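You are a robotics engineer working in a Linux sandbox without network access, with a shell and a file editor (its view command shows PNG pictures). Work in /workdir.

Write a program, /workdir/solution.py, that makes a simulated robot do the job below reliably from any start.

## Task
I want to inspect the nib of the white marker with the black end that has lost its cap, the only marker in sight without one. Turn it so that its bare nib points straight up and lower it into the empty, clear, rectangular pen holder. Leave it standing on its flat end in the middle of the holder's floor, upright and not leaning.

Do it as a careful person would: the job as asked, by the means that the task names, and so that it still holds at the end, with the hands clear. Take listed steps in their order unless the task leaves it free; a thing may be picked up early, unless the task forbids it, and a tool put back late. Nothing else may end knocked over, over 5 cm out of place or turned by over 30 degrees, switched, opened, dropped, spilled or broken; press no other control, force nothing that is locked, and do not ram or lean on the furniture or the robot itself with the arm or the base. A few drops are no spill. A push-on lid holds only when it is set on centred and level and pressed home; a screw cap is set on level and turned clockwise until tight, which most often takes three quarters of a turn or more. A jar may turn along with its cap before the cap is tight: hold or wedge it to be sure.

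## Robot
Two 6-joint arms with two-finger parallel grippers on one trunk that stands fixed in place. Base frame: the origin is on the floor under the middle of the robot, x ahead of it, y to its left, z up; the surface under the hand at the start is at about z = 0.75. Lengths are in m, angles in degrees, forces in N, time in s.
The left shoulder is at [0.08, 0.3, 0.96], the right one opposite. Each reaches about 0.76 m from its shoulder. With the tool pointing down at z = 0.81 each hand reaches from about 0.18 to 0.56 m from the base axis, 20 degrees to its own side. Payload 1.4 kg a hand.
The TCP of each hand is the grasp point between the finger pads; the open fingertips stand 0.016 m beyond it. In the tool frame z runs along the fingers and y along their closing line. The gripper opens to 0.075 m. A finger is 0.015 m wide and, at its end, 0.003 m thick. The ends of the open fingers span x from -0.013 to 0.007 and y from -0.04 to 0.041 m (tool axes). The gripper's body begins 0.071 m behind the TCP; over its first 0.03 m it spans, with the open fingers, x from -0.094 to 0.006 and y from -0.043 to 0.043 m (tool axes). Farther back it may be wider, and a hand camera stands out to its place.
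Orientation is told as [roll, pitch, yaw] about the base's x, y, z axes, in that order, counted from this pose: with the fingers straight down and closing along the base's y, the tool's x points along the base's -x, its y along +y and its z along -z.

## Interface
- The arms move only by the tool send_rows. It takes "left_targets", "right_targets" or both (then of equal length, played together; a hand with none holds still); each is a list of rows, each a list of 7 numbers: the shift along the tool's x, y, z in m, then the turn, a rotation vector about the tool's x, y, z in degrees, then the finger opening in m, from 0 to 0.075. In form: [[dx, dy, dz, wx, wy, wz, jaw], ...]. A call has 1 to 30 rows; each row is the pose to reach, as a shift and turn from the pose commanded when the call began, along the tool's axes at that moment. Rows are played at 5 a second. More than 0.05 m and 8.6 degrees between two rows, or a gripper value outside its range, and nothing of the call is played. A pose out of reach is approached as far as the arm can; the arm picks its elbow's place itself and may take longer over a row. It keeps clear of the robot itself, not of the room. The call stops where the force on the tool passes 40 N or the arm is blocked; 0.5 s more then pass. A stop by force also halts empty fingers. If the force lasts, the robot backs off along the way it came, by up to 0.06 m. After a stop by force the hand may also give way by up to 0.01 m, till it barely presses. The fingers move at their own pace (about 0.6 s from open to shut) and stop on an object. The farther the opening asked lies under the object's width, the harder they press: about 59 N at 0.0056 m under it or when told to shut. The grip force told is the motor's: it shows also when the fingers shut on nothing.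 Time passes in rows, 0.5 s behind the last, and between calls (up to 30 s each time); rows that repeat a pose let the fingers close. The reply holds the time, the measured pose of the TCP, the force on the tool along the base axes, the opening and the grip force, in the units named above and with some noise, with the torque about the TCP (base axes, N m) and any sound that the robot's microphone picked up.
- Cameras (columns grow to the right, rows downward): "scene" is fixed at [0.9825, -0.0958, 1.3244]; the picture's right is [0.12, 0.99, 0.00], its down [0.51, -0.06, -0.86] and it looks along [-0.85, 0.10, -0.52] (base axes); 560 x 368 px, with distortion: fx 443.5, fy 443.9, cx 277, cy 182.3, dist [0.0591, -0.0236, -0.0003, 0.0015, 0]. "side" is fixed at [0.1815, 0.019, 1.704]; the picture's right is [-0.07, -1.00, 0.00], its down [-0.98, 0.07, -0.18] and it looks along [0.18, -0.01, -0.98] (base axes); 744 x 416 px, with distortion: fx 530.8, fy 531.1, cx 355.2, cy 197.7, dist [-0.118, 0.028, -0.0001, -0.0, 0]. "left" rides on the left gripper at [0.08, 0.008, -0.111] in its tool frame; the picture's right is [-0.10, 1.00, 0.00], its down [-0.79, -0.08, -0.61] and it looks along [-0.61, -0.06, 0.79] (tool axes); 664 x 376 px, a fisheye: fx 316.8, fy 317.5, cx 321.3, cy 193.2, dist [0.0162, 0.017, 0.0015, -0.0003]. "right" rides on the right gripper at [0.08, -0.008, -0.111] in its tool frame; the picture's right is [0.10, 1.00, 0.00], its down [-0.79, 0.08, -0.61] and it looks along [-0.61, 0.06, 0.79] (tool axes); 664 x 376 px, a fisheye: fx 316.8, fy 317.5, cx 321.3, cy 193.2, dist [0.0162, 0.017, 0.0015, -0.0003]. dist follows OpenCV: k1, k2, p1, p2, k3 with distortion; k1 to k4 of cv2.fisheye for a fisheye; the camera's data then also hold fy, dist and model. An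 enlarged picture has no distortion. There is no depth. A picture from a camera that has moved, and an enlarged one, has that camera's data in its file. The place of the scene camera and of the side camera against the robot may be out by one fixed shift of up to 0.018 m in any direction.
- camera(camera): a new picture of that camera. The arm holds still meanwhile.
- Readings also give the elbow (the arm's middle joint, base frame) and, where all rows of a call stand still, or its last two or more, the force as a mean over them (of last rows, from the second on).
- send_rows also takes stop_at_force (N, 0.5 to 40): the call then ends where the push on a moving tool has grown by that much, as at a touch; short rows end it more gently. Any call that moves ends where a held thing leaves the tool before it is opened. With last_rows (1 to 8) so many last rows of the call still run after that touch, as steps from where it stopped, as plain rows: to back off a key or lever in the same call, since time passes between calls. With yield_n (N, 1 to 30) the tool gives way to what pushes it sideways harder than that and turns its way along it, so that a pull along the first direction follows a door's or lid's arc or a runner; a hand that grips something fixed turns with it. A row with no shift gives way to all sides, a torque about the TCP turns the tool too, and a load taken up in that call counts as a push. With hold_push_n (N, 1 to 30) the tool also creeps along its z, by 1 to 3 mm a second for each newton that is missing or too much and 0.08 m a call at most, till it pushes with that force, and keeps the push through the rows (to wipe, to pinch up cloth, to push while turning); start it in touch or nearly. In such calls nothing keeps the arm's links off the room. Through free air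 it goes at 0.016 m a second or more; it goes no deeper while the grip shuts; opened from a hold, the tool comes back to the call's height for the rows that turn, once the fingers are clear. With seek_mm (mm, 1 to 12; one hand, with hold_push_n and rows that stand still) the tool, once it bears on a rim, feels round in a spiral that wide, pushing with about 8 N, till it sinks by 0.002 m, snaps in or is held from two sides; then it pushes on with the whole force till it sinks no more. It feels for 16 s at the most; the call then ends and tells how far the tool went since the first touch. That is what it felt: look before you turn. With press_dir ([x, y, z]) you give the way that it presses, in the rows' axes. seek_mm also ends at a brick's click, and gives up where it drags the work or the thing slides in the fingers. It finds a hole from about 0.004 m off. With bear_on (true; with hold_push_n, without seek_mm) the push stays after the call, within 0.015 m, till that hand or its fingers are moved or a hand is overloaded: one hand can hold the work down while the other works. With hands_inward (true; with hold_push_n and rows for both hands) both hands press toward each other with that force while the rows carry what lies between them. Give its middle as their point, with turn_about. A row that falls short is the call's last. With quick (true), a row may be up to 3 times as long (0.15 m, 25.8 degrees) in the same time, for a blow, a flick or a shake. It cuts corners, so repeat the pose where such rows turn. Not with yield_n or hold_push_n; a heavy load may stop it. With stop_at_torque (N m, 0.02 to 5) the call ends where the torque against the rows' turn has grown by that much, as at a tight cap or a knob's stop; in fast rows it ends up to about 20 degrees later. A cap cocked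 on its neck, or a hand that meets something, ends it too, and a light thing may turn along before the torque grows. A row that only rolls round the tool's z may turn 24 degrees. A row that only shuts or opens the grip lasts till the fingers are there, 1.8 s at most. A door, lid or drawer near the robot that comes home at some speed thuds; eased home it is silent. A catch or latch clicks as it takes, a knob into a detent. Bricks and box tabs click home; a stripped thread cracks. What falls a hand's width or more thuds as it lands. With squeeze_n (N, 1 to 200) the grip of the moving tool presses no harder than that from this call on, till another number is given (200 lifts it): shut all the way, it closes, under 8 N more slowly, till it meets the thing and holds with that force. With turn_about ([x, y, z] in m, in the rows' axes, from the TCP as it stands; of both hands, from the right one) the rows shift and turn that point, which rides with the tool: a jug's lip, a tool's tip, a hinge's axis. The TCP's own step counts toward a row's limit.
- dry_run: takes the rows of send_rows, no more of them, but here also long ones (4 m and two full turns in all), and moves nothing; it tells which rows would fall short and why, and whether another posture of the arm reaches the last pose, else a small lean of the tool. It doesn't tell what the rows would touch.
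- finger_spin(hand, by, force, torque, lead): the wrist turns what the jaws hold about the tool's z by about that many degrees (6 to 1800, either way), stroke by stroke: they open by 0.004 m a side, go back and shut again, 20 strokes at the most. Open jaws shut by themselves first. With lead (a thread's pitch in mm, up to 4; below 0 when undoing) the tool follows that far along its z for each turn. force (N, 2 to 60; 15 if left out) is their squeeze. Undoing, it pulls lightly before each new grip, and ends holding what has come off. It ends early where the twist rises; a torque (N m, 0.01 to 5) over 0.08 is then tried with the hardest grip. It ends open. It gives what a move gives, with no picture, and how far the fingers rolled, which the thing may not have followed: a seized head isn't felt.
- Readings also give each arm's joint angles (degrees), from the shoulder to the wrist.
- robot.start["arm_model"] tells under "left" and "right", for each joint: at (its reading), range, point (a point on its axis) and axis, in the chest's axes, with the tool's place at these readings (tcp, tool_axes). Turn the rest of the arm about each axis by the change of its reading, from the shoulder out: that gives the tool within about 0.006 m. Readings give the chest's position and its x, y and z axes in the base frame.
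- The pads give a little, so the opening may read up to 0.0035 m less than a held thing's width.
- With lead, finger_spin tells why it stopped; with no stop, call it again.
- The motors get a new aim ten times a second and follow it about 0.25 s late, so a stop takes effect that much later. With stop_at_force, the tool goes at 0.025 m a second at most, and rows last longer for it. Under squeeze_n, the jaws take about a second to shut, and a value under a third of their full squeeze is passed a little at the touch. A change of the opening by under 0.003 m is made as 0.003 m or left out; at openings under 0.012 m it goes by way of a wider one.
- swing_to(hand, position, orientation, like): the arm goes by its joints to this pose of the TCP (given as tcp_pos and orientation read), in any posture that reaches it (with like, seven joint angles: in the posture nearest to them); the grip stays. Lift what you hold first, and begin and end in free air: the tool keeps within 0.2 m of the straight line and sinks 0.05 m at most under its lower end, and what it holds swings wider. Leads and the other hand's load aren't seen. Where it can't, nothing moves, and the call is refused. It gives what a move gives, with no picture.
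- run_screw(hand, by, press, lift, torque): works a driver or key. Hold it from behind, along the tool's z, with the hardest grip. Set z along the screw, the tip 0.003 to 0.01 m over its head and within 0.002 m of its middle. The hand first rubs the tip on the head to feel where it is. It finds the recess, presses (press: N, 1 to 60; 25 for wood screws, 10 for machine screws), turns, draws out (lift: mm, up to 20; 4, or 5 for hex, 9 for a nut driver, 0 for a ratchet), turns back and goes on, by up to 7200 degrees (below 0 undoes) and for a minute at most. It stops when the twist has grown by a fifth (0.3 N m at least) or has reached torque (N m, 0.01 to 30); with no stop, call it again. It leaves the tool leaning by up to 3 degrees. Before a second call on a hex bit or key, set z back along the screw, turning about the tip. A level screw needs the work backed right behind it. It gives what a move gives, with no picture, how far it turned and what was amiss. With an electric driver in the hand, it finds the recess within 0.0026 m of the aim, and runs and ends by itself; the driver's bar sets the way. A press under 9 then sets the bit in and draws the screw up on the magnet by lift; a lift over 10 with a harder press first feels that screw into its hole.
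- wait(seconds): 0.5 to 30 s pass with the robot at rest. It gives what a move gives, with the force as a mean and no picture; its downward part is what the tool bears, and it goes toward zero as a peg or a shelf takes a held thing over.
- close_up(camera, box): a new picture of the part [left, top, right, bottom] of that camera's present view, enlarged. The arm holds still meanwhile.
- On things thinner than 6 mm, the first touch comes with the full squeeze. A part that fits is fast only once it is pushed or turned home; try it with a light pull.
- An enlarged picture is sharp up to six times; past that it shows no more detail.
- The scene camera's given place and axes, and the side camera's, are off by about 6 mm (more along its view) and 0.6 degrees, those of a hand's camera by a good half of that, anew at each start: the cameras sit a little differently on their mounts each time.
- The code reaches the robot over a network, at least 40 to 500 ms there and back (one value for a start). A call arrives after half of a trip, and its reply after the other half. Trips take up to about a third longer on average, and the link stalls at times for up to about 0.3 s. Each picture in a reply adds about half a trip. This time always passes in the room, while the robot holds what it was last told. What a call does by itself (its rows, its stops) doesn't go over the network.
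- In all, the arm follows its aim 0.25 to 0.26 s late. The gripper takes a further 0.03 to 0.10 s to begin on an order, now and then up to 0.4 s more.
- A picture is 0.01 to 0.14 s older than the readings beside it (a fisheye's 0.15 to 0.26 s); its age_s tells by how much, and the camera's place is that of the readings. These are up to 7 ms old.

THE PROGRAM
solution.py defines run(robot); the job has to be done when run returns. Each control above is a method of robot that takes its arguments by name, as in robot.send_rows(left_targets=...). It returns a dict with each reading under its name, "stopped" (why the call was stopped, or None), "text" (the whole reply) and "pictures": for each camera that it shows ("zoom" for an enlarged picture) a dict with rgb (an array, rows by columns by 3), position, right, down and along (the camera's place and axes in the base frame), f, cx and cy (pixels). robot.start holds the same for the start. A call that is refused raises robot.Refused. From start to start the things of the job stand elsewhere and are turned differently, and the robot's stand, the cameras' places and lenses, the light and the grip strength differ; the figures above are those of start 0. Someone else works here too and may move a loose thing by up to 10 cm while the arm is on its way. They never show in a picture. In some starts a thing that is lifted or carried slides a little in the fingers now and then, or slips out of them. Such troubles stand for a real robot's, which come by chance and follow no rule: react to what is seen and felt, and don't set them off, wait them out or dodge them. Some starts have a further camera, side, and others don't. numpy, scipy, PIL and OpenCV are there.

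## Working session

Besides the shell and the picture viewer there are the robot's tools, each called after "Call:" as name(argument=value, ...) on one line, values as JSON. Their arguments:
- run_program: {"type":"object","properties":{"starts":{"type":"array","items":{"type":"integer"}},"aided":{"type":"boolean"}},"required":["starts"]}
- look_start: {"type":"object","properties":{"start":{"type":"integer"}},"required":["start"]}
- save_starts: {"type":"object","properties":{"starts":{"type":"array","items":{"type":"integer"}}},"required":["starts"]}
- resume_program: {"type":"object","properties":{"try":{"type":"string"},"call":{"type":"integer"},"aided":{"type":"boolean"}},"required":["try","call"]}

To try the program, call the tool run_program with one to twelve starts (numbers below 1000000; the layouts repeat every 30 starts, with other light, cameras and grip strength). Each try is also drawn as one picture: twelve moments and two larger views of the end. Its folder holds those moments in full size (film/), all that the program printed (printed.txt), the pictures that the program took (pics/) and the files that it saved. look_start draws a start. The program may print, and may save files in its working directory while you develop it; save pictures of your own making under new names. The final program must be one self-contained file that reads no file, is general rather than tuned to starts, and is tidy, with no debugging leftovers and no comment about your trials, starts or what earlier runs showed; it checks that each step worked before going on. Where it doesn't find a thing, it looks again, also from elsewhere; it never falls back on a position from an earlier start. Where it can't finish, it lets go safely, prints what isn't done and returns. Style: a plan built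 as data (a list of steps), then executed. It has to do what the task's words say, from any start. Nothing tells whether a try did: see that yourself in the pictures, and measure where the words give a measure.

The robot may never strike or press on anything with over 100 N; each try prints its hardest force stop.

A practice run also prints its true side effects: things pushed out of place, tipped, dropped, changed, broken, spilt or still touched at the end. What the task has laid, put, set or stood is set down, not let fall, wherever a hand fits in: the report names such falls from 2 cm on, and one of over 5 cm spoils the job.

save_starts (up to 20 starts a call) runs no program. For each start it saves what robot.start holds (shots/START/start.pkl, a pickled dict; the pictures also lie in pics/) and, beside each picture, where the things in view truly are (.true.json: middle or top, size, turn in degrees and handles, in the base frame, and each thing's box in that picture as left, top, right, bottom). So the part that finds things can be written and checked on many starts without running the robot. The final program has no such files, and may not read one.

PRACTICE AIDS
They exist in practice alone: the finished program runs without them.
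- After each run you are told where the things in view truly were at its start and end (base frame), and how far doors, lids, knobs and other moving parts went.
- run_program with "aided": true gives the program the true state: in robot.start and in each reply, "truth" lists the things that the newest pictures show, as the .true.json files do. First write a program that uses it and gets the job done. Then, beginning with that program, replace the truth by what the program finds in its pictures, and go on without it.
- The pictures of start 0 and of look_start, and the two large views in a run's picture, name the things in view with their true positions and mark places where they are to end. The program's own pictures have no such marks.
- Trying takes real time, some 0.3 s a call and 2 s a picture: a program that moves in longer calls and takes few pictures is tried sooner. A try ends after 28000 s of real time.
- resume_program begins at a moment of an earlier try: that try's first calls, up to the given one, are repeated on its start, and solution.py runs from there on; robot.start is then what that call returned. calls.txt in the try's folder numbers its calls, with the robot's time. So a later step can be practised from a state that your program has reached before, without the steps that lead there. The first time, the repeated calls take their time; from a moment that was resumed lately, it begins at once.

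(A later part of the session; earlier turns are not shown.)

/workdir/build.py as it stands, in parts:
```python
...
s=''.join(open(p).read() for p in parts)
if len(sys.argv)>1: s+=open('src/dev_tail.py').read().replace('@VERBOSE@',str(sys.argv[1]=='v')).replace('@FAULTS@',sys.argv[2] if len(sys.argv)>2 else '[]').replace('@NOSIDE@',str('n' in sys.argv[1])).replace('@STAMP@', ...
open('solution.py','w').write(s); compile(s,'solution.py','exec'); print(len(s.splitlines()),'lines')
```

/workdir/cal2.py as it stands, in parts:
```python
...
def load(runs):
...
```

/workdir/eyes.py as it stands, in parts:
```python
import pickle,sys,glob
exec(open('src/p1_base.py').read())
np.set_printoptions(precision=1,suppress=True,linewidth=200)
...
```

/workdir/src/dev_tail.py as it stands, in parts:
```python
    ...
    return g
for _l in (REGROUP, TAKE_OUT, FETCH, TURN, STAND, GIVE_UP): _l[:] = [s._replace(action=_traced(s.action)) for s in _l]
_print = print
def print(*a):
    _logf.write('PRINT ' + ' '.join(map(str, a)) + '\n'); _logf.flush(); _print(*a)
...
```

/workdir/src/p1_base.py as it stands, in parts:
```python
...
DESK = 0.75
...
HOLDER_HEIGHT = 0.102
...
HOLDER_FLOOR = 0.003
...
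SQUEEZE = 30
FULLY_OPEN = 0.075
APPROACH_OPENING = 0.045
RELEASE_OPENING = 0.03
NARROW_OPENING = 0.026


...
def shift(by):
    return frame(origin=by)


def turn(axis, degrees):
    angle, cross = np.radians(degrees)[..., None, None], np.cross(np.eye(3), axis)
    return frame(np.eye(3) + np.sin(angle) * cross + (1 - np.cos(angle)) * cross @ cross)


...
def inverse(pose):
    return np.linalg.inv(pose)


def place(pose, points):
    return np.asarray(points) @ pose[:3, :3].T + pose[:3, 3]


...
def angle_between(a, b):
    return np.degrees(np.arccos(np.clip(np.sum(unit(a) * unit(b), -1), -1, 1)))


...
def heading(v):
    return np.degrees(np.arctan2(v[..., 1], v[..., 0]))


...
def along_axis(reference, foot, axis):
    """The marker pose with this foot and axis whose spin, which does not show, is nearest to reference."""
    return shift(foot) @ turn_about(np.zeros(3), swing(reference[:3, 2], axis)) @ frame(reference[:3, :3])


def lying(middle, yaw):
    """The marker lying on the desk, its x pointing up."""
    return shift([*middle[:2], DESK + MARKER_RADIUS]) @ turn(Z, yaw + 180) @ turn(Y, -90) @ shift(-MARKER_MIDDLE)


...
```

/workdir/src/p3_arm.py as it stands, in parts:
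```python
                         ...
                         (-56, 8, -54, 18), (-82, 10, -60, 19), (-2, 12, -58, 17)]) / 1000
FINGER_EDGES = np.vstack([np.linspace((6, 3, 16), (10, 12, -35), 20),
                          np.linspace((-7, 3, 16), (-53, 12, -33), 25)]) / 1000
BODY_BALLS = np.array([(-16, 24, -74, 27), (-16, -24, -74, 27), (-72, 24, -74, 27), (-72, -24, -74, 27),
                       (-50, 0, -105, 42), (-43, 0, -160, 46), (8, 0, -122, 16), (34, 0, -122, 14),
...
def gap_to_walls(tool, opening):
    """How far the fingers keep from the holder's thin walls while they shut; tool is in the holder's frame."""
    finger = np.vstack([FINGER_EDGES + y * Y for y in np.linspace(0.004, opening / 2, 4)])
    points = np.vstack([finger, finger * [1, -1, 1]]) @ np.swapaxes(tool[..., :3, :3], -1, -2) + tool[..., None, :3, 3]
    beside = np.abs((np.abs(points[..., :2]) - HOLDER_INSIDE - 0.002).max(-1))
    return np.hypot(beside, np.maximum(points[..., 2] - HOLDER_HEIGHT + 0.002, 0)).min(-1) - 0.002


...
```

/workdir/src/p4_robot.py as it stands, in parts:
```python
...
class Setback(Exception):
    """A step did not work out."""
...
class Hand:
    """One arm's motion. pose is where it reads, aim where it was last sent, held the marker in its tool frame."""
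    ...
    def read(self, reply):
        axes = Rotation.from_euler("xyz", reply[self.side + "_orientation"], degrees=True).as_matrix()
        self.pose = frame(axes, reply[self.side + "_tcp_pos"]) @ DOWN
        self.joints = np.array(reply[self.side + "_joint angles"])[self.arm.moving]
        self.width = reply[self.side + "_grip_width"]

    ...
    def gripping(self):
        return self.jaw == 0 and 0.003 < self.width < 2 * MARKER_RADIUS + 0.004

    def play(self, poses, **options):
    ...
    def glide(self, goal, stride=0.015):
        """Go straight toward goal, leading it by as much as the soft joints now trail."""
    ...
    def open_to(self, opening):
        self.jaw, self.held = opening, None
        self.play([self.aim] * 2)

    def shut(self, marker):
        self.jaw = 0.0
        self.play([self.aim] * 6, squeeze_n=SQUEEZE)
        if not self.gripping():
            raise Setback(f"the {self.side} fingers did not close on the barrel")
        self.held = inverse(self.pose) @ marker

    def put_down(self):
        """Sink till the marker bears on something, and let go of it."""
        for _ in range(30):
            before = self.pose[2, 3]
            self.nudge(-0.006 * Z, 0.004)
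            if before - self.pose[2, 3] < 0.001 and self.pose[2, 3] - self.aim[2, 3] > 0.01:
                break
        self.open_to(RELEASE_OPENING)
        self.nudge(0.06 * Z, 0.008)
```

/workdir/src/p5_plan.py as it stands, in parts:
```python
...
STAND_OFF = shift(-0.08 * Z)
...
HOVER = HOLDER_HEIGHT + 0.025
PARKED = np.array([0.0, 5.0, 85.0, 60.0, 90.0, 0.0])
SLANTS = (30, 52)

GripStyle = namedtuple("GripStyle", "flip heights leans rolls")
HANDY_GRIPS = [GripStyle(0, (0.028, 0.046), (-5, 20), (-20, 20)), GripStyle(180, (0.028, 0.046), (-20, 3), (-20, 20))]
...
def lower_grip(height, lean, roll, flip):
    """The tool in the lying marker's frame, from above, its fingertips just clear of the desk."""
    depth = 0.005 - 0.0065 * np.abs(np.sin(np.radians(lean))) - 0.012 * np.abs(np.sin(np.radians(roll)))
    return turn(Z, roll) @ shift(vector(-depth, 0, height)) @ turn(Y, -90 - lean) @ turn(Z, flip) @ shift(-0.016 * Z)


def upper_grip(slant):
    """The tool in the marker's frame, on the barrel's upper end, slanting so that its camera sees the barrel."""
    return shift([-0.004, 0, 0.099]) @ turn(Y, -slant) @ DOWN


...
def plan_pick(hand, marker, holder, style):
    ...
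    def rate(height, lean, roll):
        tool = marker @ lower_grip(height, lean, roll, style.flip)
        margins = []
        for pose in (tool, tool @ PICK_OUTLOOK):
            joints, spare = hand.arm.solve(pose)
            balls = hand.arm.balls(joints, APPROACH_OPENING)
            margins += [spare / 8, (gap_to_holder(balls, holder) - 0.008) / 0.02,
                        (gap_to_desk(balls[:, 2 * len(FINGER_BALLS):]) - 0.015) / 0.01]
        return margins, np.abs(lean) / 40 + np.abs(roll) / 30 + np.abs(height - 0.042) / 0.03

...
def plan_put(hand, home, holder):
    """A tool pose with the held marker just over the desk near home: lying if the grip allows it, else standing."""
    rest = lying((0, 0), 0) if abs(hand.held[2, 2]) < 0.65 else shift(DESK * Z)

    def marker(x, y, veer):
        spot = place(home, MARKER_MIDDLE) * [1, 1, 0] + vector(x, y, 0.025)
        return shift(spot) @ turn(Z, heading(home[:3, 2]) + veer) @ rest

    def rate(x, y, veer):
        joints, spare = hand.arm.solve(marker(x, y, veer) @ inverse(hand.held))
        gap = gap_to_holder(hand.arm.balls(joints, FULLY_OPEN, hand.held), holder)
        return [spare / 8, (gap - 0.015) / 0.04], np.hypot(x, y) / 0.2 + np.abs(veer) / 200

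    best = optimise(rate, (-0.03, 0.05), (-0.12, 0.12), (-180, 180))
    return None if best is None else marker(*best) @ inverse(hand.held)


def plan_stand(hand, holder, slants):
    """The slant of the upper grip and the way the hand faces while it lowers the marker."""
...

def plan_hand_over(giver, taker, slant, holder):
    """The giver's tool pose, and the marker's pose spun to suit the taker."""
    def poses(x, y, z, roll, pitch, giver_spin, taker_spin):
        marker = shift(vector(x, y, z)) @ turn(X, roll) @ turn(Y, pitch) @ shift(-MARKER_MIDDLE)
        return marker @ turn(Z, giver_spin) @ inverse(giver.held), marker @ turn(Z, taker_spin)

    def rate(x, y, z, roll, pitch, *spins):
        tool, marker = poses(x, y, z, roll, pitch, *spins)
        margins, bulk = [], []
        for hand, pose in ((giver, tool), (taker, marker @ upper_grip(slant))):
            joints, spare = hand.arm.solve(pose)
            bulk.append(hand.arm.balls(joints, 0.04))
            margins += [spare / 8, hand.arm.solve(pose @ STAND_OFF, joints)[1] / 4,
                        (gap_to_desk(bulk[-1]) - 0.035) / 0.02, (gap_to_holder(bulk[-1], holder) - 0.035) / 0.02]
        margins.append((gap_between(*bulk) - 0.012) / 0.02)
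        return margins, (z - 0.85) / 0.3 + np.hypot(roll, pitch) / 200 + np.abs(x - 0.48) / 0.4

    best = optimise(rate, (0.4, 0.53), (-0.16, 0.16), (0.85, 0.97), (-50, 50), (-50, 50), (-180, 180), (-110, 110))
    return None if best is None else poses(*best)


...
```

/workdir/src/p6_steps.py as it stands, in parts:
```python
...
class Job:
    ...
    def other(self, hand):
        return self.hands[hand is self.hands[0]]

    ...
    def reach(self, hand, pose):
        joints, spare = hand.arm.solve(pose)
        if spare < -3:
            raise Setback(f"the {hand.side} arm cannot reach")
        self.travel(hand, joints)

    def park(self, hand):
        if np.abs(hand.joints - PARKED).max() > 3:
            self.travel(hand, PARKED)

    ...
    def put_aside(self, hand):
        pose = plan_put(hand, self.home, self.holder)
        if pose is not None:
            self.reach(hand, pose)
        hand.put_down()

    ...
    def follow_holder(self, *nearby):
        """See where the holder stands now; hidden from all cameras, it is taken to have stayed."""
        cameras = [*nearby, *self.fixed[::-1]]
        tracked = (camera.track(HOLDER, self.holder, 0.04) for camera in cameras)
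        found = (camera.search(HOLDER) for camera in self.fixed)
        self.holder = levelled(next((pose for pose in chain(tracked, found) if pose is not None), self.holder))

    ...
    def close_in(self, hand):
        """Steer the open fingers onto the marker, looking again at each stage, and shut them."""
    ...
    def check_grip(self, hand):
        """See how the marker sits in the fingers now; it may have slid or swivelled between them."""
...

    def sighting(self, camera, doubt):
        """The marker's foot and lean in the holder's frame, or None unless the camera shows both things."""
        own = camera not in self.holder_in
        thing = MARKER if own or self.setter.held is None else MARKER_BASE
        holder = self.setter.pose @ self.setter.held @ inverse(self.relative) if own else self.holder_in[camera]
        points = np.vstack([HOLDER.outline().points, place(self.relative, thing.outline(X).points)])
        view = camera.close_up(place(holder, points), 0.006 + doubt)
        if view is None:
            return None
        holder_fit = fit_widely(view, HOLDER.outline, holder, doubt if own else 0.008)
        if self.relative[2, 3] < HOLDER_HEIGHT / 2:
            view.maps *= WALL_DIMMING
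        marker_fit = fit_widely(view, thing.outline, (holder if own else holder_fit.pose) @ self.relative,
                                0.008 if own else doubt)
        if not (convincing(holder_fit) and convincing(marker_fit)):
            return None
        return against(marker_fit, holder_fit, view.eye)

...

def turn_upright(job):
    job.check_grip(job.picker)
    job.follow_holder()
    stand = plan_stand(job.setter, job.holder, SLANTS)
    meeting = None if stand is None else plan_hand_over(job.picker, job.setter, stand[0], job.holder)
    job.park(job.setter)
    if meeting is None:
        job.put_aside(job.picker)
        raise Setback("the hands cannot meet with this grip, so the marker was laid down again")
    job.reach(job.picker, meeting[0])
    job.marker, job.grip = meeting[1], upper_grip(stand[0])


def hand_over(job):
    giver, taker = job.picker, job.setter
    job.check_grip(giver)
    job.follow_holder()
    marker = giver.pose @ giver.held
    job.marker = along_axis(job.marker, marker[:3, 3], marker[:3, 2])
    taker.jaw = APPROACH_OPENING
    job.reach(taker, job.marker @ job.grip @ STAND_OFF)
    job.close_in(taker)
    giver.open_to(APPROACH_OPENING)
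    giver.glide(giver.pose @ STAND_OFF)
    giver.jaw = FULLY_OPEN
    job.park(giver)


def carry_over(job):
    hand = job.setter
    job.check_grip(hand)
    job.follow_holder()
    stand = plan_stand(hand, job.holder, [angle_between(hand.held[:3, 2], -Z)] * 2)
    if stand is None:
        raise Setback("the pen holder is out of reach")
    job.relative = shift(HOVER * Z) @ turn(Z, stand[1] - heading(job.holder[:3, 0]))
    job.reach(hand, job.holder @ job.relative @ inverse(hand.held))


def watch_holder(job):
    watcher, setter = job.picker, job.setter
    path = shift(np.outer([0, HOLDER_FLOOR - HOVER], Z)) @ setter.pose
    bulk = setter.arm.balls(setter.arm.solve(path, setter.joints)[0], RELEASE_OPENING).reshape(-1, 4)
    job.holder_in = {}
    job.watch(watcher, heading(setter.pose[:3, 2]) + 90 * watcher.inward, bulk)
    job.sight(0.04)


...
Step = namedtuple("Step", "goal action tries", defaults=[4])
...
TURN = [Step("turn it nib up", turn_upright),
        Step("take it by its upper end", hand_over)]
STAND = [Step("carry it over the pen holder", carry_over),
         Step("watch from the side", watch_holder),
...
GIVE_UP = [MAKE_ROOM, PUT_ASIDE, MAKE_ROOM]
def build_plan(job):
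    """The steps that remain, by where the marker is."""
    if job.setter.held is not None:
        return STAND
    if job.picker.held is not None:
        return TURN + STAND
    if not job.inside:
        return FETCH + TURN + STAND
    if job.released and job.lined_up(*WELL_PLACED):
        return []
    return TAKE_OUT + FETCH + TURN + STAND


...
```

Call:
run_program(starts=[4,6,12,18,39,42], aided=true)

```text
start 4: the program ran to its end; ended at 138 s after 73 calls; force stops 0; side effects: none; picture: runs/026_start4/film.png
truly, at the start (base frame, m): black dry-wipe marker middle [0.457, 0.037, 0.758], turned -167.0 degrees; pen holder middle [0.385, -0.086, 0.801], turned -96.0 degrees; right desk drawer middle [0.529, -0.22, 0.652], slid to 0.0 (shut 0.0, open 0.32); scale tare key middle [0.673, 0.285, 0.766], slid to -0.0 (shut 0.0, open 0.002); scale power key middle [0.688, 0.396, 0.766], slid to -0.0 (shut 0.0, open 0.002); charging pad middle [0.65, -0.535, 0.754], turned -90.0 degrees; desk scale middle [0.756, 0.33, 0.759], turned -98.0 degrees; exercise book's right page middle [0.757, -0.09, 0.754], its own corners [[0.644, -0.034, 0.752], [0.661, -0.171, 0.754], [0.87, -0.145, 0.753], [0.852, -0.008, 0.752]], 100% lying open; exercise book middle [0.757, -0.091, 0.752], turned -83.0 degrees; exercise book's left page middle [0.739, 0.049, 0.754], its own corners [[0.627, 0.104, 0.753], [0.644, -0.033, 0.752], [0.852, -0.006, 0.752], [0.835, 0.13, 0.756]], 100% lying open; exercise book cover middle [0.74, 0.047, 0.752], turned to 0.0 degrees (shut 180.0, open 0.0)
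truly, at the end (base frame, m): black dry-wipe marker middle [0.387, -0.085, 0.817], turned 114.0 degrees; pen holder middle [0.385, -0.086, 0.801], turned -96.0 degrees; scale tare key middle [0.673, 0.285, 0.766], slid to -0.0 (shut 0.0, open 0.002); scale power key middle [0.688, 0.396, 0.766], slid to -0.0 (shut 0.0, open 0.002); right desk drawer middle [0.529, -0.22, 0.652], slid to 0.0 (shut 0.0, open 0.32); charging pad middle [0.65, -0.535, 0.754], turned -90.0 degrees; desk scale middle [0.756, 0.33, 0.759], turned -98.0 degrees
truly, parts that move: right desk drawer slides from 0 (shut) to 320 (open) mm: 0 at the start, 0 to 0 on the way, 0 at the end; scale tare key slides from 0 (shut) to 2 (open) mm: -0 at the start, -0 to -0 on the way, -0 at the end; scale power key slides from 0 (shut) to 2 (open) mm: -0 at the start, -0 to -0 on the way, -0 at the end; exercise book cover turns from 180 (shut) to 0 (open) degrees: 0 at the start, 0 to 0 on the way, 0 at the end; left desk drawer slides from 0 (shut) to 320 (open) mm: 0 at the start, 0 to 0 on the way, 0 at the end
[0 c0] fault 4 ('marker', 'choose_grip')
[0 c4] FAULT marker [69.2 27.   0. ]
[0 c4] grip left 0 handy h 44 z [-94.8   0.3 -31.9]
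Could not pick the marker up: there is no room for the fingers where the marker seems to be.
[21 c14] grip left 0 handy h 43 z [-99.5  -0.   -9.8]
The marker stands nib up in the middle of the pen holder.
[138 c73] end TRUE mid [-1.2  1.9 67. ] tilt 0 hyaw -96.0 (c73)

start 6: the program ran to its end; ended at 138 s after 93 calls; force stops 0; side effects: none; picture: runs/026_start6/film.png
truly, at the start (base frame, m): black dry-wipe marker middle [0.457, 0.037, 0.758], turned -167.0 degrees; pen holder middle [0.473, -0.072, 0.801], turned -34.0 degrees; scale tare key middle [0.673, 0.285, 0.766], slid to -0.0 (shut 0.0, open 0.002); scale power key middle [0.688, 0.396, 0.766], slid to -0.0 (shut 0.0, open 0.002); charging pad middle [0.65, -0.535, 0.754], turned -90.0 degrees; desk scale middle [0.756, 0.33, 0.759], turned -98.0 degrees; exercise book's right page middle [0.757, -0.09, 0.754], its own corners [[0.644, -0.034, 0.752], [0.661, -0.171, 0.754], [0.87, -0.145, 0.753], [0.852, -0.008, 0.752]], 100% lying open; exercise book middle [0.757, -0.091, 0.752], turned -83.0 degrees; exercise book's left page middle [0.739, 0.049, 0.754], its own corners [[0.627, 0.104, 0.753], [0.644, -0.033, 0.752], [0.852, -0.006, 0.752], [0.835, 0.13, 0.756]], 100% lying open; exercise book cover middle [0.74, 0.047, 0.752], turned to 0.0 degrees (shut 180.0, open 0.0)
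truly, at the end (base frame, m): black dry-wipe marker middle [0.474, -0.073, 0.817], turned 15.0 degrees; pen holder middle [0.473, -0.072, 0.801], turned -34.0 degrees; scale tare key middle [0.673, 0.285, 0.766], slid to -0.0 (shut 0.0, open 0.002); scale power key middle [0.688, 0.396, 0.766], slid to -0.0 (shut 0.0, open 0.002); charging pad middle [0.65, -0.535, 0.754], turned -90.0 degrees; desk scale middle [0.756, 0.33, 0.759], turned -98.0 degrees
truly, parts that move: scale tare key slides from 0 (shut) to 2 (open) mm: -0 at the start, -0 to -0 on the way, -0 at the end; scale power key slides from 0 (shut) to 2 (open) mm: -0 at the start, -0 to -0 on the way, -0 at the end; exercise book cover turns from 180 (shut) to 0 (open) degrees: 0 at the start, 0 to 0 on the way, 0 at the end
[0 c0] fault 1 ('drop', 'turn_upright')
[0 c4] grip left 0 handy h 41 z [-99.3 -11.6   1.4]
[26 c19] FAULT drop at row 4 of 17
Could not turn it nib up: the marker slipped out of the fingers.
[35 c26] grip left 0 handy h 42 z [-100.    -1.2   -0.1]
The marker stands nib up in the middle of the pen holder.
[138 c93] end TRUE mid [ 1.4 -0.3 67. ] tilt 0 hyaw -34.0 (c93)

start 12: the program ran to its end; ended at 117 s after 79 calls; force stops 0; side effects: none; picture: runs/026_start12/film.png
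truly, at the start (base frame, m): black dry-wipe marker middle [0.407, 0.087, 0.758], turned -167.0 degrees; pen holder middle [0.466, -0.003, 0.801], turned 142.0 degrees; scale tare key middle [0.623, 0.335, 0.766], slid to -0.0 (shut 0.0, open 0.002); charging pad middle [0.6, -0.485, 0.754], turned -90.0 degrees; scale power key middle [0.638, 0.446, 0.766], slid to -0.0 (shut 0.0, open 0.002); desk scale middle [0.706, 0.38, 0.759], turned -98.0 degrees; exercise book's left page middle [0.689, 0.099, 0.754], its own corners [[0.577, 0.154, 0.753], [0.594, 0.017, 0.752], [0.802, 0.044, 0.752], [0.785, 0.18, 0.756]], 100% lying open; exercise book cover middle [0.69, 0.097, 0.752], turned to 0.0 degrees (shut 180.0, open 0.0); charging pad lead middle [0.701, -0.528, 0.752]; exercise book's right page middle [0.707, -0.04, 0.754], its own corners [[0.594, 0.016, 0.752], [0.611, -0.121, 0.754], [0.82, -0.095, 0.753], [0.802, 0.042, 0.752]], 100% lying open; exercise book middle [0.707, -0.041, 0.752], turned -83.0 degrees; game controller middle [0.812, -0.237, 0.768], turned -90.0 degrees
truly, at the end (base frame, m): black dry-wipe marker middle [0.468, -0.004, 0.817], turned 88.0 degrees; pen holder middle [0.466, -0.003, 0.801], turned 142.0 degrees; scale tare key middle [0.623, 0.335, 0.766], slid to -0.0 (shut 0.0, open 0.002); charging pad middle [0.6, -0.485, 0.754], turned -90.0 degrees; scale power key middle [0.638, 0.446, 0.766], slid to -0.0 (shut 0.0, open 0.002); desk scale middle [0.706, 0.38, 0.759], turned -98.0 degrees; exercise book's left page middle [0.689, 0.099, 0.754], its own corners [[0.577, 0.154, 0.753], [0.594, 0.017, 0.752], [0.802, 0.044, 0.752], [0.785, 0.18, 0.756]], 100% lying open; exercise book cover middle [0.69, 0.097, 0.752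], turned to 0.0 degrees (shut 180.0, open 0.0)
truly, parts that move: scale tare key slides from 0 (shut) to 2 (open) mm: -0 at the start, -0 to -0 on the way, -0 at the end; scale power key slides from 0 (shut) to 2 (open) mm: -0 at the start, -0 to -0 on the way, -0 at the end; exercise book cover turns from 180 (shut) to 0 (open) degrees: 0 at the start, 0 to 0 on the way, 0 at the end; controller back button slides from 0 (shut) to 2 (open) mm: -0 at the start, -0 to -0 on the way, -0 at the end
[0 c0] fault 0 ('marker', 'choose_grip')
[0 c4] FAULT marker [-30.8  38.8   0. ]
[0 c4] grip left 0 handy h 42 z [-93.8 -34.2  -5.3]
The marker stands nib up in the middle of the pen holder.
[117 c79] end TRUE mid [-2.2 -0.4 67. ] tilt 0 hyaw 142.0 (c79)

start 18: the program ran to its end; ended at 222 s after 130 calls; force stops 0; side effects: none; picture: runs/026_start18/film.png
truly, at the start (base frame, m): black dry-wipe marker middle [0.457, 0.087, 0.758], turned -167.0 degrees; pen holder middle [0.575, -0.017, 0.801], turned 81.0 degrees; scale tare key middle [0.673, 0.335, 0.766], slid to -0.0 (shut 0.0, open 0.002); charging pad middle [0.65, -0.485, 0.754], turned -90.0 degrees; scale power key middle [0.688, 0.446, 0.766], slid to -0.0 (shut 0.0, open 0.002); desk scale middle [0.756, 0.38, 0.759], turned -98.0 degrees; exercise book's left page middle [0.739, 0.099, 0.754], its own corners [[0.627, 0.154, 0.753], [0.644, 0.017, 0.752], [0.852, 0.044, 0.752], [0.835, 0.18, 0.756]], 100% lying open; exercise book cover middle [0.74, 0.097, 0.752], turned to 0.0 degrees (shut 180.0, open 0.0); charging pad lead middle [0.751, -0.528, 0.752]
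truly, at the end (base frame, m): black dry-wipe marker middle [0.577, -0.016, 0.817], turned 173.0 degrees; pen holder middle [0.575, -0.017, 0.801], turned 81.0 degrees; scale tare key middle [0.673, 0.335, 0.766], slid to -0.0 (shut 0.0, open 0.002); scale power key middle [0.688, 0.446, 0.766], slid to -0.0 (shut 0.0, open 0.002); charging pad middle [0.65, -0.485, 0.754], turned -90.0 degrees; desk scale middle [0.756, 0.38, 0.759], turned -98.0 degrees
truly, parts that move: scale tare key slides from 0 (shut) to 2 (open) mm: -0 at the start, -0 to -0 on the way, -0 at the end; scale power key slides from 0 (shut) to 2 (open) mm: -0 at the start, -0 to -0 on the way, -0 at the end; exercise book cover turns from 180 (shut) to 0 (open) degrees: 0 at the start, 0 to 0 on the way, 0 at the end; thumb stick turns from 0 (shut) to 20 (open) degrees: 0 at the start, 0 to 0 on the way, 0 at the end; controller back button slides from 0 (shut) to 2 (open) mm: -0 at the start, -0 to -0 on the way, -0 at the end; controller pairing button slides from 0 (shut) to 2 (open) mm: -0 at the start, -0 to -0 on the way, -0 at the end
[0 c0] fault 5 ('drop', 'carry_over')
[0 c4] grip left 0 handy h 42 z [-99.8  -4.5  -4. ]
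[60 c37] FAULT drop at row 11 of 18
Could not carry it over the pen holder: the marker slipped out of the fingers.
[82 c48]   inside left None TRUE mid [-42.7  84.4   9. ] tilt 90 hyaw 81.0 (c48)
[82 c49]   inside scene None TRUE mid [-42.7  84.4   9. ] tilt 90 hyaw 81.0 (c49)
[82 c50]   inside right None TRUE mid [-42.7  84.4   9. ] tilt 90 hyaw 81.0 (c50)
[116 c56] grip left 0 handy h 42 z [-94.9 -31.    5.6]
The marker stands nib up in the middle of the pen holder.
[222 c130] end TRUE mid [ 1.3 -1.8 67. ] tilt 0 hyaw 81.0 (c130)

start 39: the program ran to its end; ended at 116 s after 61 calls; force stops 0; side effects: none; picture: runs/026_start39/film.png
truly, at the start (base frame, m): black dry-wipe marker middle [0.457, 0.087, 0.758], turned -167.0 degrees; pen holder middle [0.513, -0.03, 0.801], turned -43.0 degrees; scale tare key middle [0.673, 0.335, 0.766], slid to -0.0 (shut 0.0, open 0.002); charging pad middle [0.65, -0.485, 0.754], turned -90.0 degrees; scale power key middle [0.688, 0.446, 0.766], slid to -0.0 (shut 0.0, open 0.002); desk scale middle [0.756, 0.38, 0.759], turned -98.0 degrees; exercise book's left page middle [0.739, 0.099, 0.754], its own corners [[0.627, 0.154, 0.753], [0.644, 0.017, 0.752], [0.852, 0.044, 0.752], [0.835, 0.18, 0.756]], 100% lying open; exercise book cover middle [0.74, 0.097, 0.752], turned to 0.0 degrees (shut 180.0, open 0.0); charging pad lead middle [0.751, -0.528, 0.752]
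truly, at the end (base frame, m): black dry-wipe marker middle [0.446, 0.078, 0.814], turned 163.0 degrees; pen holder middle [0.513, -0.03, 0.801], turned -43.0 degrees; scale tare key middle [0.673, 0.335, 0.766], slid to -0.0 (shut 0.0, open 0.002); scale power key middle [0.688, 0.446, 0.766], slid to -0.0 (shut 0.0, open 0.002); charging pad middle [0.65, -0.485, 0.754], turned -90.0 degrees; desk scale middle [0.756, 0.38, 0.759], turned -98.0 degrees
truly, parts that move: scale tare key slides from 0 (shut) to 2 (open) mm: -0 at the start, -0 to -0 on the way, -0 at the end; scale power key slides from 0 (shut) to 2 (open) mm: -0 at the start, -0 to -0 on the way, -0 at the end; exercise book cover turns from 180 (shut) to 0 (open) degrees: 0 at the start, 0 to 0 on the way, 0 at the end
[0 c0] fault 3 ('slide', 'hand_over', 14, 0.008)
[0 c4] grip left 0 handy h 42 z [-99.6  -1.3  -8.3]
[36 c21] FAULT slide ('slide', 'hand_over', 14, 0.008)
Could not carry it over the pen holder: the pen holder is out of reach.
Could not carry it over the pen holder: the pen holder is out of reach.
Could not carry it over the pen holder: the pen holder is out of reach.
Could not carry it over the pen holder: the pen holder is out of reach.
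Not done: the marker does not stand nib up in the middle of the pen holder.
[116 c61] end TRUE mid [-122.7   33.3   64. ] tilt 0 hyaw -43.0 (c61)

start 42: the program ran to its end; ended at 427 s after 169 calls; force stops 0; side effects: pen holder was pushed out of place; picture: runs/026_start42/film.png
truly, at the start (base frame, m): black dry-wipe marker middle [0.407, 0.087, 0.758], turned -167.0 degrees; pen holder middle [0.466, -0.003, 0.801], turned 142.0 degrees; scale tare key middle [0.623, 0.335, 0.766], slid to -0.0 (shut 0.0, open 0.002); charging pad middle [0.6, -0.485, 0.754], turned -90.0 degrees; scale power key middle [0.638, 0.446, 0.766], slid to -0.0 (shut 0.0, open 0.002); desk scale middle [0.706, 0.38, 0.759], turned -98.0 degrees; exercise book's left page middle [0.689, 0.099, 0.754], its own corners [[0.577, 0.154, 0.753], [0.594, 0.017, 0.752], [0.802, 0.044, 0.752], [0.785, 0.18, 0.756]], 100% lying open; exercise book cover middle [0.69, 0.097, 0.752], turned to 0.0 degrees (shut 180.0, open 0.0); charging pad lead middle [0.701, -0.528, 0.752]; exercise book's right page middle [0.707, -0.04, 0.754], its own corners [[0.594, 0.016, 0.752], [0.611, -0.121, 0.754], [0.82, -0.095, 0.753], [0.802, 0.042, 0.752]], 100% lying open; exercise book middle [0.707, -0.041, 0.752], turned -83.0 degrees; game controller middle [0.812, -0.237, 0.768], turned -90.0 degrees
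truly, at the end (base frame, m): black dry-wipe marker middle [0.502, -0.008, 0.817], turned -77.0 degrees; pen holder middle [0.5, -0.007, 0.801], turned 111.0 degrees; scale tare key middle [0.623, 0.335, 0.766], slid to -0.0 (shut 0.0, open 0.002); scale power key middle [0.638, 0.446, 0.766], slid to -0.0 (shut 0.0, open 0.002); charging pad middle [0.6, -0.485, 0.754], turned -90.0 degrees; desk scale middle [0.706, 0.38, 0.759], turned -98.0 degrees; exercise book's left page middle [0.689, 0.099, 0.754], its own corners [[0.577, 0.154, 0.753], [0.594, 0.017, 0.752], [0.802, 0.044, 0.752], [0.785, 0.18, 0.756]], 100% lying open; exercise book cover middle [0.69, 0.097, 0.752], turned to 0.0 degrees (shut 180.0, open 0.0)
truly, parts that move: scale tare key slides from 0 (shut) to 2 (open) mm: -0 at the start, -0 to -0 on the way, -0 at the end; scale power key slides from 0 (shut) to 2 (open) mm: -0 at the start, -0 to -0 on the way, -0 at the end; exercise book cover turns from 180 (shut) to 0 (open) degrees: 0 at the start, 0 to 0 on the way, 0 at the end; controller back button slides from 0 (shut) to 2 (open) mm: -0 at the start, -0 to -0 on the way, -0 at the end; thumb stick turns from 0 (shut) to 20 (open) degrees: 0 at the start, 0 to 0 on the way, 0 at the end; controller pairing button slides from 0 (shut) to 2 (open) mm: -0 at the start, -0 to -0 on the way, -0 at the end; controller power button slides from 0 (shut) to 2 (open) mm: -0 at the start, -0 to -0 on the way, -0 at the end
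[0 c0] fault 2 ('drop', 'lower', 0.2)
[0 c4] grip left 0 handy h 42 z [-97.2 -23.5   0.3]
[78 c41] FAULT drop at row 0 of 3
Could not lower it into the pen holder: the marker slipped out of the fingers.
[121 c51]   inside left [-23.    9.5   4. ] mid [ 8.  15.7 59.6] tilt 30 TRUE mid [13.  12.7 63. ] tilt 30 hyaw 142.0 (c51)
Could not take it out: the right fingers did not close on the barrel.
[205 c78]   inside right [-3.6  6.1  4. ] mid [-3.3  5.5 68. ] tilt 1 TRUE mid [-2.3  5.2 67. ] tilt 0 hyaw 111.0 (c78)
[293 c107] grip left 0 handy h 42 z [-93.9 -34.2  -2.7]
The marker stands nib up in the middle of the pen holder.
[427 c169] end TRUE mid [-1.7 -1.5 67. ] tilt 0 hyaw 111.0 (c169)
```

```bash
cd /workdir && grep "held right" runs/026_start39/dev.txt | head -2; sed -n '/inside left/,/Could not take/p' runs/026_start42/dev.txt | grep -v "want pos\|fit c5" | cut -c1-200; python3 - <<'EOF'
import pickle
last=None
for f in pickle.load(open('runs/026_start42/fits.pkl','rb')):
    h=f['truth'].get('pen holder')
    if h['centre']!=last: print(f['n'],f['step'],h['centre'],h['yaw']); last=h['centre']
EOF
ls runs/026_start42/o0[56]*
```

```text
[67 c39] held right foot [ 34.8   0.3 101.2] axis [-39.2  -0.2 -92. ] w 16.0
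[74 c42] held right foot [ 34.4   0.4 100.4] axis [-38.3  -0.2 -92.4] w 16.0
[121 c51]   inside left [-23.    9.5   4. ] mid [ 8.  15.7 59.6] tilt 30 TRUE mid [13.  12.7 63. ] tilt 30 hyaw 142.0 (c51)
[121 c52]     left mid [ 8.4 16.4 68.6] axis [26.9  6.5] sd [3.5 2.3 2.3 2.9 2.1]
[121 c53]     right mid [14.8 16.9 74.4] axis [28.1  5.4] sd [1.4 3.8 2.3 1.  3.6]
[121 c53] sight foot [-18.    6.9   7.5] (pred [-23.    9.5   4. ]) mid [13.7 12.7 62.8] axis [28.3  5.2] (pred [27.8  5.6]) TRUE mid [13.  12.7 63. ] tilt 30 hyaw 142.0 (c53)
[121 c54]     left mid [12.  13.8 70.9] axis [27.8  5.4] sd [3.4 2.2 2.2 2.9 2. ]
[121 c55]     right mid [13.5 13.2 72.2] axis [27.9  4.3] sd [1.3 3.7 2.2 1.  3.5]
[121 c55] sight foot [-18.1   7.3   7.5] (pred [-18.    6.9   7.5]) mid [13.4 12.9 63. ] axis [28.2  5.1] (pred [28.3  5.2]) TRUE mid [13.  12.7 63. ] tilt 30 hyaw 142.0 (c55)
    c56 left rows 12 pos [ 431.6  297.  1047.3] w 75.0 F [-0.6 -0.9 -1.9] q [ 0.5  5.7 85.2 59.7 90.1 -0.1]
    c57 right rows 13 pos [ 430.3 -298.2 1044.8] w 74.8 F [ 1.2  1.5 -1.8] q [ 0.2  5.8 85.6 59.8 89.8  0.2]
[148 c57] == choose_grip_inside
[148 c57] == take_out
    c58 right rows 20 pos [447.6 -75.8 924.1] w 26.0 F [-0.5 -1.7  2. ] q [ 15.9  20.2 106.3  26.7  35.7 -85.5]
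    c60 right rows 6 pos [422.8 -29.1 883.2] w 26.0 F [ 0.6 -1.3  3.5] q [ 22.8  22.3 118.2   1.6  36.2 -73.7]
[157 c60]   settle right calls 1 miss [-0.8  2.   1.7] 0.8 lead [-0.3 -1.4 -3.5]
    c61 right rows 4 pos [421.5 -15.1 870.3] w 26.0 F [-1.9 -2.1  1.7] q [ 25.   24.7 118.2  -2.6  37.8 -70.8]
    c62 right rows 2 pos [423.1 -14.  869.8] w 26.0 F [-3.6 -2.4  0.2] q [ 25.2  24.9 117.9  -2.6  38.5 -70.6]
[160 c62]   settle right calls 2 miss [-1.1 -0.5 -2.3] 0.3 lead [3.4 0.5 0.5]
    c63 right rows 4 pos [423.3  -1.4 864.5] w 26.0 F [-3.1 -2.1  1.4] q [ 26.8  26.7 116.8  -4.6  39.5 -68.6]
    c64 right rows 2 pos [426.    0.2 864.6] w 26.0 F [-2.3 -1.7  0.4] q [ 26.9  27.1 116.6  -5.4  39.5 -68.5]
    c65 right rows 2 pos [426.    0.2 864.8] w 26.0 F [ 0.7 -1.   1.2] q [ 26.8  27.1 116.6  -5.4  39.5 -68.5]
[164 c65]   settle right calls 3 miss [ 1.4  0.6 -0.1] 0.1 lead [1.9 0.5 1.5]
    c66 right rows 6 pos [427.5   1.2 865.8] w 1.5 F [2.4 0.7 1. ] q [ 26.9  27.  116.9  -6.5  39.7 -67.9]
PRINT Could not take it out: the right fingers did not close on the barrel.
6 pick_up [0.466, -0.003, 0.801] 142.0
70 look_into_holder [0.5, -0.007, 0.801] 111.0
runs/026_start42/o050_right.jpg
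runs/026_start42/o052_left.jpg
runs/026_start42/o053_right.jpg
runs/026_start42/o054_left.jpg
runs/026_start42/o055_right.jpg
runs/026_start42/o059_right.jpg
```

```bash
cd /workdir && grep -A3 "FAULT drop" runs/026_start18/dev.txt | grep -v want | cut -c1-150; grep -h -A8 "FAULT drop" runs/026_start{6,18,42}/dev.txt | grep -o " w [-0-9.]*" | tr '\n' ' '; cat > ih3.py <<'EOF'
import pickle
exec(''.join(open(f'src/{p}.py').read() for p in('p1_base','p2_vision','p3_arm','p4_robot','p5_plan')))
np.set_printoptions(precision=1,suppress=True,linewidth=200)
for dz in (0,-.005,-.01,-.015):
  for sl in (25,36,52,62):
    print(dz,sl,np.array([gap_to_walls(shift((HOLDER_FLOOR+dz)*Z)@turn(Z,a)@upper_grip(sl),RELEASE_OPENING) for a in range(0,91,15)])*1000)
st=pickle.load(open('shots/0/start.pkl','rb'))
class R: start=st
h=Hand(R,'right')
for xy in ((.39,-.13),(.39,-.24),(.47,-.1),(.513,-.03),(.575,-.017)):
    print(xy,[s for s in range(0,75,5) if plan_stand(h,shift([*xy,DESK]),[s,s]) is not None],plan_stand(h,shift([*xy,DESK]),SLANTS))
EOF
python3 ih3.py
```

```text
[60 c37] FAULT drop at row 11 of 18
PRINT Could not carry it over the pen holder: the marker slipped out of the fingers.
[69 c39] == make_room
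 w 74.3  w 75.0  w 75.0  w 75.0  w 74.8 0 25 [ 2.4  0.3 -0.3  0.4  2.7  6.  10.5]
0 36 [ 2.2 -0.1 -0.8  0.   1.5  4.4  8.5]
0 52 [ 1.3 -1.2 -1.9 -1.1 -0.6  1.5  4.3]
0 62 [ 0.5 -1.9 -1.7 -1.7 -1.1 -0.9  1.2]
-0.005 25 [ 1.4 -1.  -2.  -1.3  0.   3.4  8.1]
-0.005 36 [ 0.9 -1.9 -1.9 -1.4 -0.9  1.4  5.2]
-0.005 52 [-0.2 -2.  -1.9 -1.7 -1.7 -1.7  0.1]
-0.005 62 [-1.5 -1.9 -1.9 -1.8 -1.8 -1.7 -1.3]
-0.01 25 [ 0.4 -1.8 -2.  -1.9 -1.7  0.9  5.6]
-0.01 36 [-0.2 -1.9 -1.9 -2.  -1.6 -1.6  2. ]
-0.01 52 [-1.6 -2.  -1.9 -1.7 -1.9 -2.  -1. ]
-0.01 62 [-1.9 -1.9 -1.9 -1.8 -2.  -1.9 -1.3]
-0.015 25 [-0.6 -1.8 -2.  -1.9 -1.9 -1.6  3.1]
-0.015 36 [-1.1 -2.  -1.9 -2.  -1.7 -1.7 -0.7]
-0.015 52 [-1.9 -2.  -2.  -2.  -1.9 -2.  -1. ]
-0.015 62 [-1.9 -1.9 -1.9 -1.8 -2.  -1.9 -1.3]
(0.39, -0.13) [0, 5, 10, 15, 20, 25, 30, 35, 40, 45, 50, 55, 60, 65, 70] [36.1 25.4]
(0.39, -0.24) [0, 5, 10, 15, 20, 25, 30, 35, 40, 45, 50, 55, 60, 65, 70] [36.1 25.4]
(0.47, -0.1) [15, 20, 25, 30, 35, 40, 45, 50, 55, 60, 65, 70] [36.1 25.4]
(0.513, -0.03) [30, 35, 40, 45, 50, 55, 60, 65, 70] [36.1 25.4]
(0.575, -0.017) [40, 45, 50, 55, 60, 65, 70] [43.7 24.7]
```

```bash
cd /workdir && cat > ed.py <<'EOF'
def edit(p,*pairs):
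    s=open(p).read()
    for a,b in pairs:
        assert a in s,(p,a); s=s.replace(a,b)
    open(p,'w').write(s)
def cut(p,a,b,new):
    s=open(p).read(); i=s.index(a); j=s.index(b,i); open(p,'w').write(s[:i]+new+s[j:])
EOF
python3 - <<'EOF'
exec(open('ed.py').read())
edit('src/p1_base.py',("RELEASE_OPENING = 0.03\nNARROW_OPENING = 0.026\n","NARROW_OPENING = 0.027\n"))
import glob
for p in glob.glob('src/p[456]*.py')+['sweep.py']:
    s=open(p).read(); open(p,'w').write(s.replace('RELEASE_OPENING','NARROW_OPENING'))
cut('src/p3_arm.py','FINGER_EDGES =','BODY_BALLS =','''FINGER_CORNERS = np.array([[(6, 3, 16), (-7, 3, 16)], [(8, 5, -6), (-28, 5, -6)], [(10, 12, -35), (-53, 12, -33)]])
FINGER_EDGES = np.linspace(FINGER_CORNERS[:-1], FINGER_CORNERS[1:], 12).reshape(-1, 3) / 1000
''')
cut('src/p4_robot.py','    def shut(','    def put_down','''    def shut(self, marker):
        opening, self.jaw = self.jaw, 0.0
        self.play([self.aim] * 6, squeeze_n=SQUEEZE)
        if not self.gripping():
            self.open_to(opening)
            raise Setback(f"the {self.side} fingers did not close on the marker")
        self.held = inverse(self.pose) @ marker

''')
edit('src/p5_plan.py',
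 ("def plan_hand_over(giver, taker, slant, holder):","def plan_hand_over(giver, taker, grip, holder):"),
 ("(taker, marker @ upper_grip(slant))","(taker, marker @ grip)"),
 ("""    rest = lying((0, 0), 0) if abs(hand.held[2, 2]) < 0.65 else shift(DESK * Z)
""","""    fingers = hand.held[2, :3]
    rest = lying((0, 0), 0) @ turn(Z, -heading(-fingers)) if abs(fingers[2]) < 0.65 else shift(DESK * Z)
"""))
cut('src/p6_steps.py','def turn_upright','def watch_holder','''def turn_upright(job):
    job.check_grip(job.picker)
    job.follow_holder()
    job.park(job.setter)
    stand = plan_stand(job.setter, job.holder, SLANTS)
    if stand is None or not job.offer(job.picker, upper_grip(stand[0])):
        job.put_aside(job.picker)
        raise Setback("the hands cannot meet with this grip, so the marker was laid down again")


def offer_back(job):
    job.check_grip(job.setter)
    if not job.offer(job.setter, lower_grip(HANDY_HEIGHT, lean=0, roll=180, flip=0)):
        raise Setback("the hands cannot meet with this grip")


def hand_over(job):
    giver, taker = sorted(job.hands, key=lambda hand: hand.held is None)
    job.check_grip(giver)
    job.follow_holder()
    marker = giver.pose @ giver.held
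    job.marker = along_axis(job.marker, marker[:3, 3], marker[:3, 2])
    taker.jaw = APPROACH_OPENING
    job.reach(taker, job.marker @ job.grip @ STAND_OFF)
    job.close_in(taker)
    giver.open_to(APPROACH_OPENING)
    giver.glide(giver.pose @ STAND_OFF)
    giver.jaw = FULLY_OPEN
    job.park(giver)


def carry_over(job):
    hand = job.setter
    job.check_grip(hand)
    job.follow_holder()
    hover = job.hover()
    if hover is None:
        raise Setback("the marker cannot be lowered as it sits in the fingers")
    job.relative = hover
    job.reach(hand, job.holder @ hover @ inverse(hand.held))


''')
edit('src/p6_steps.py',
 ('''    def sighting(self''','''    def offer(self, giver, grip):
        """Hold the marker out where the other hand can take it with this grip, if there is such a place."""
        meeting = plan_hand_over(giver, self.other(giver), grip, self.holder)
        if meeting is not None:
            self.reach(giver, meeting[0])
            self.marker, self.grip = meeting[1], grip
        return meeting is not None

    def hover(self):
        """The pose over the holder, in its frame, from which the setter can lower the marker as it holds it now."""
        grip = inverse(self.setter.held)
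        stand = plan_stand(self.setter, self.holder, [angle_between(grip[:3, 2], -Z)] * 2)
        if stand is None or grip[2, 3] < HOLDER_HEIGHT - 0.014:
            return None
        return shift(HOVER * Z) @ turn(Z, stand[1] - heading(self.holder[:3, 0]))

    def sighting(self'''),
 ('''STAND = [Step("carry''','''HAND_BACK = [Step("offer it back for a new grip", offer_back),
             Step("take it by its lower end", hand_over)]
STAND = [Step("carry'''),
 ('''        return STAND
''','''        return STAND if job.hover() is not None else HAND_BACK + TURN + STAND
'''))
edit('src/p5_plan.py',("np.abs(height - 0.042) / 0.03","np.abs(height - HANDY_HEIGHT) / 0.03"),("SLANTS = (30, 52)\n","SLANTS = (30, 52)\nHANDY_HEIGHT = 0.042\n"))
edit('src/dev_tail.py',("TURN, STAND, GIVE_UP)","TURN, HAND_BACK, STAND, GIVE_UP)"))
EOF
python3 build.py q "[('slide','hand_over',14,0.008),('slide','hand_over',-8,-0.016),('slide','pick_up',-14,0.012),('slide','hand_over',16,0.0)]"
```

```text
1502 lines
```

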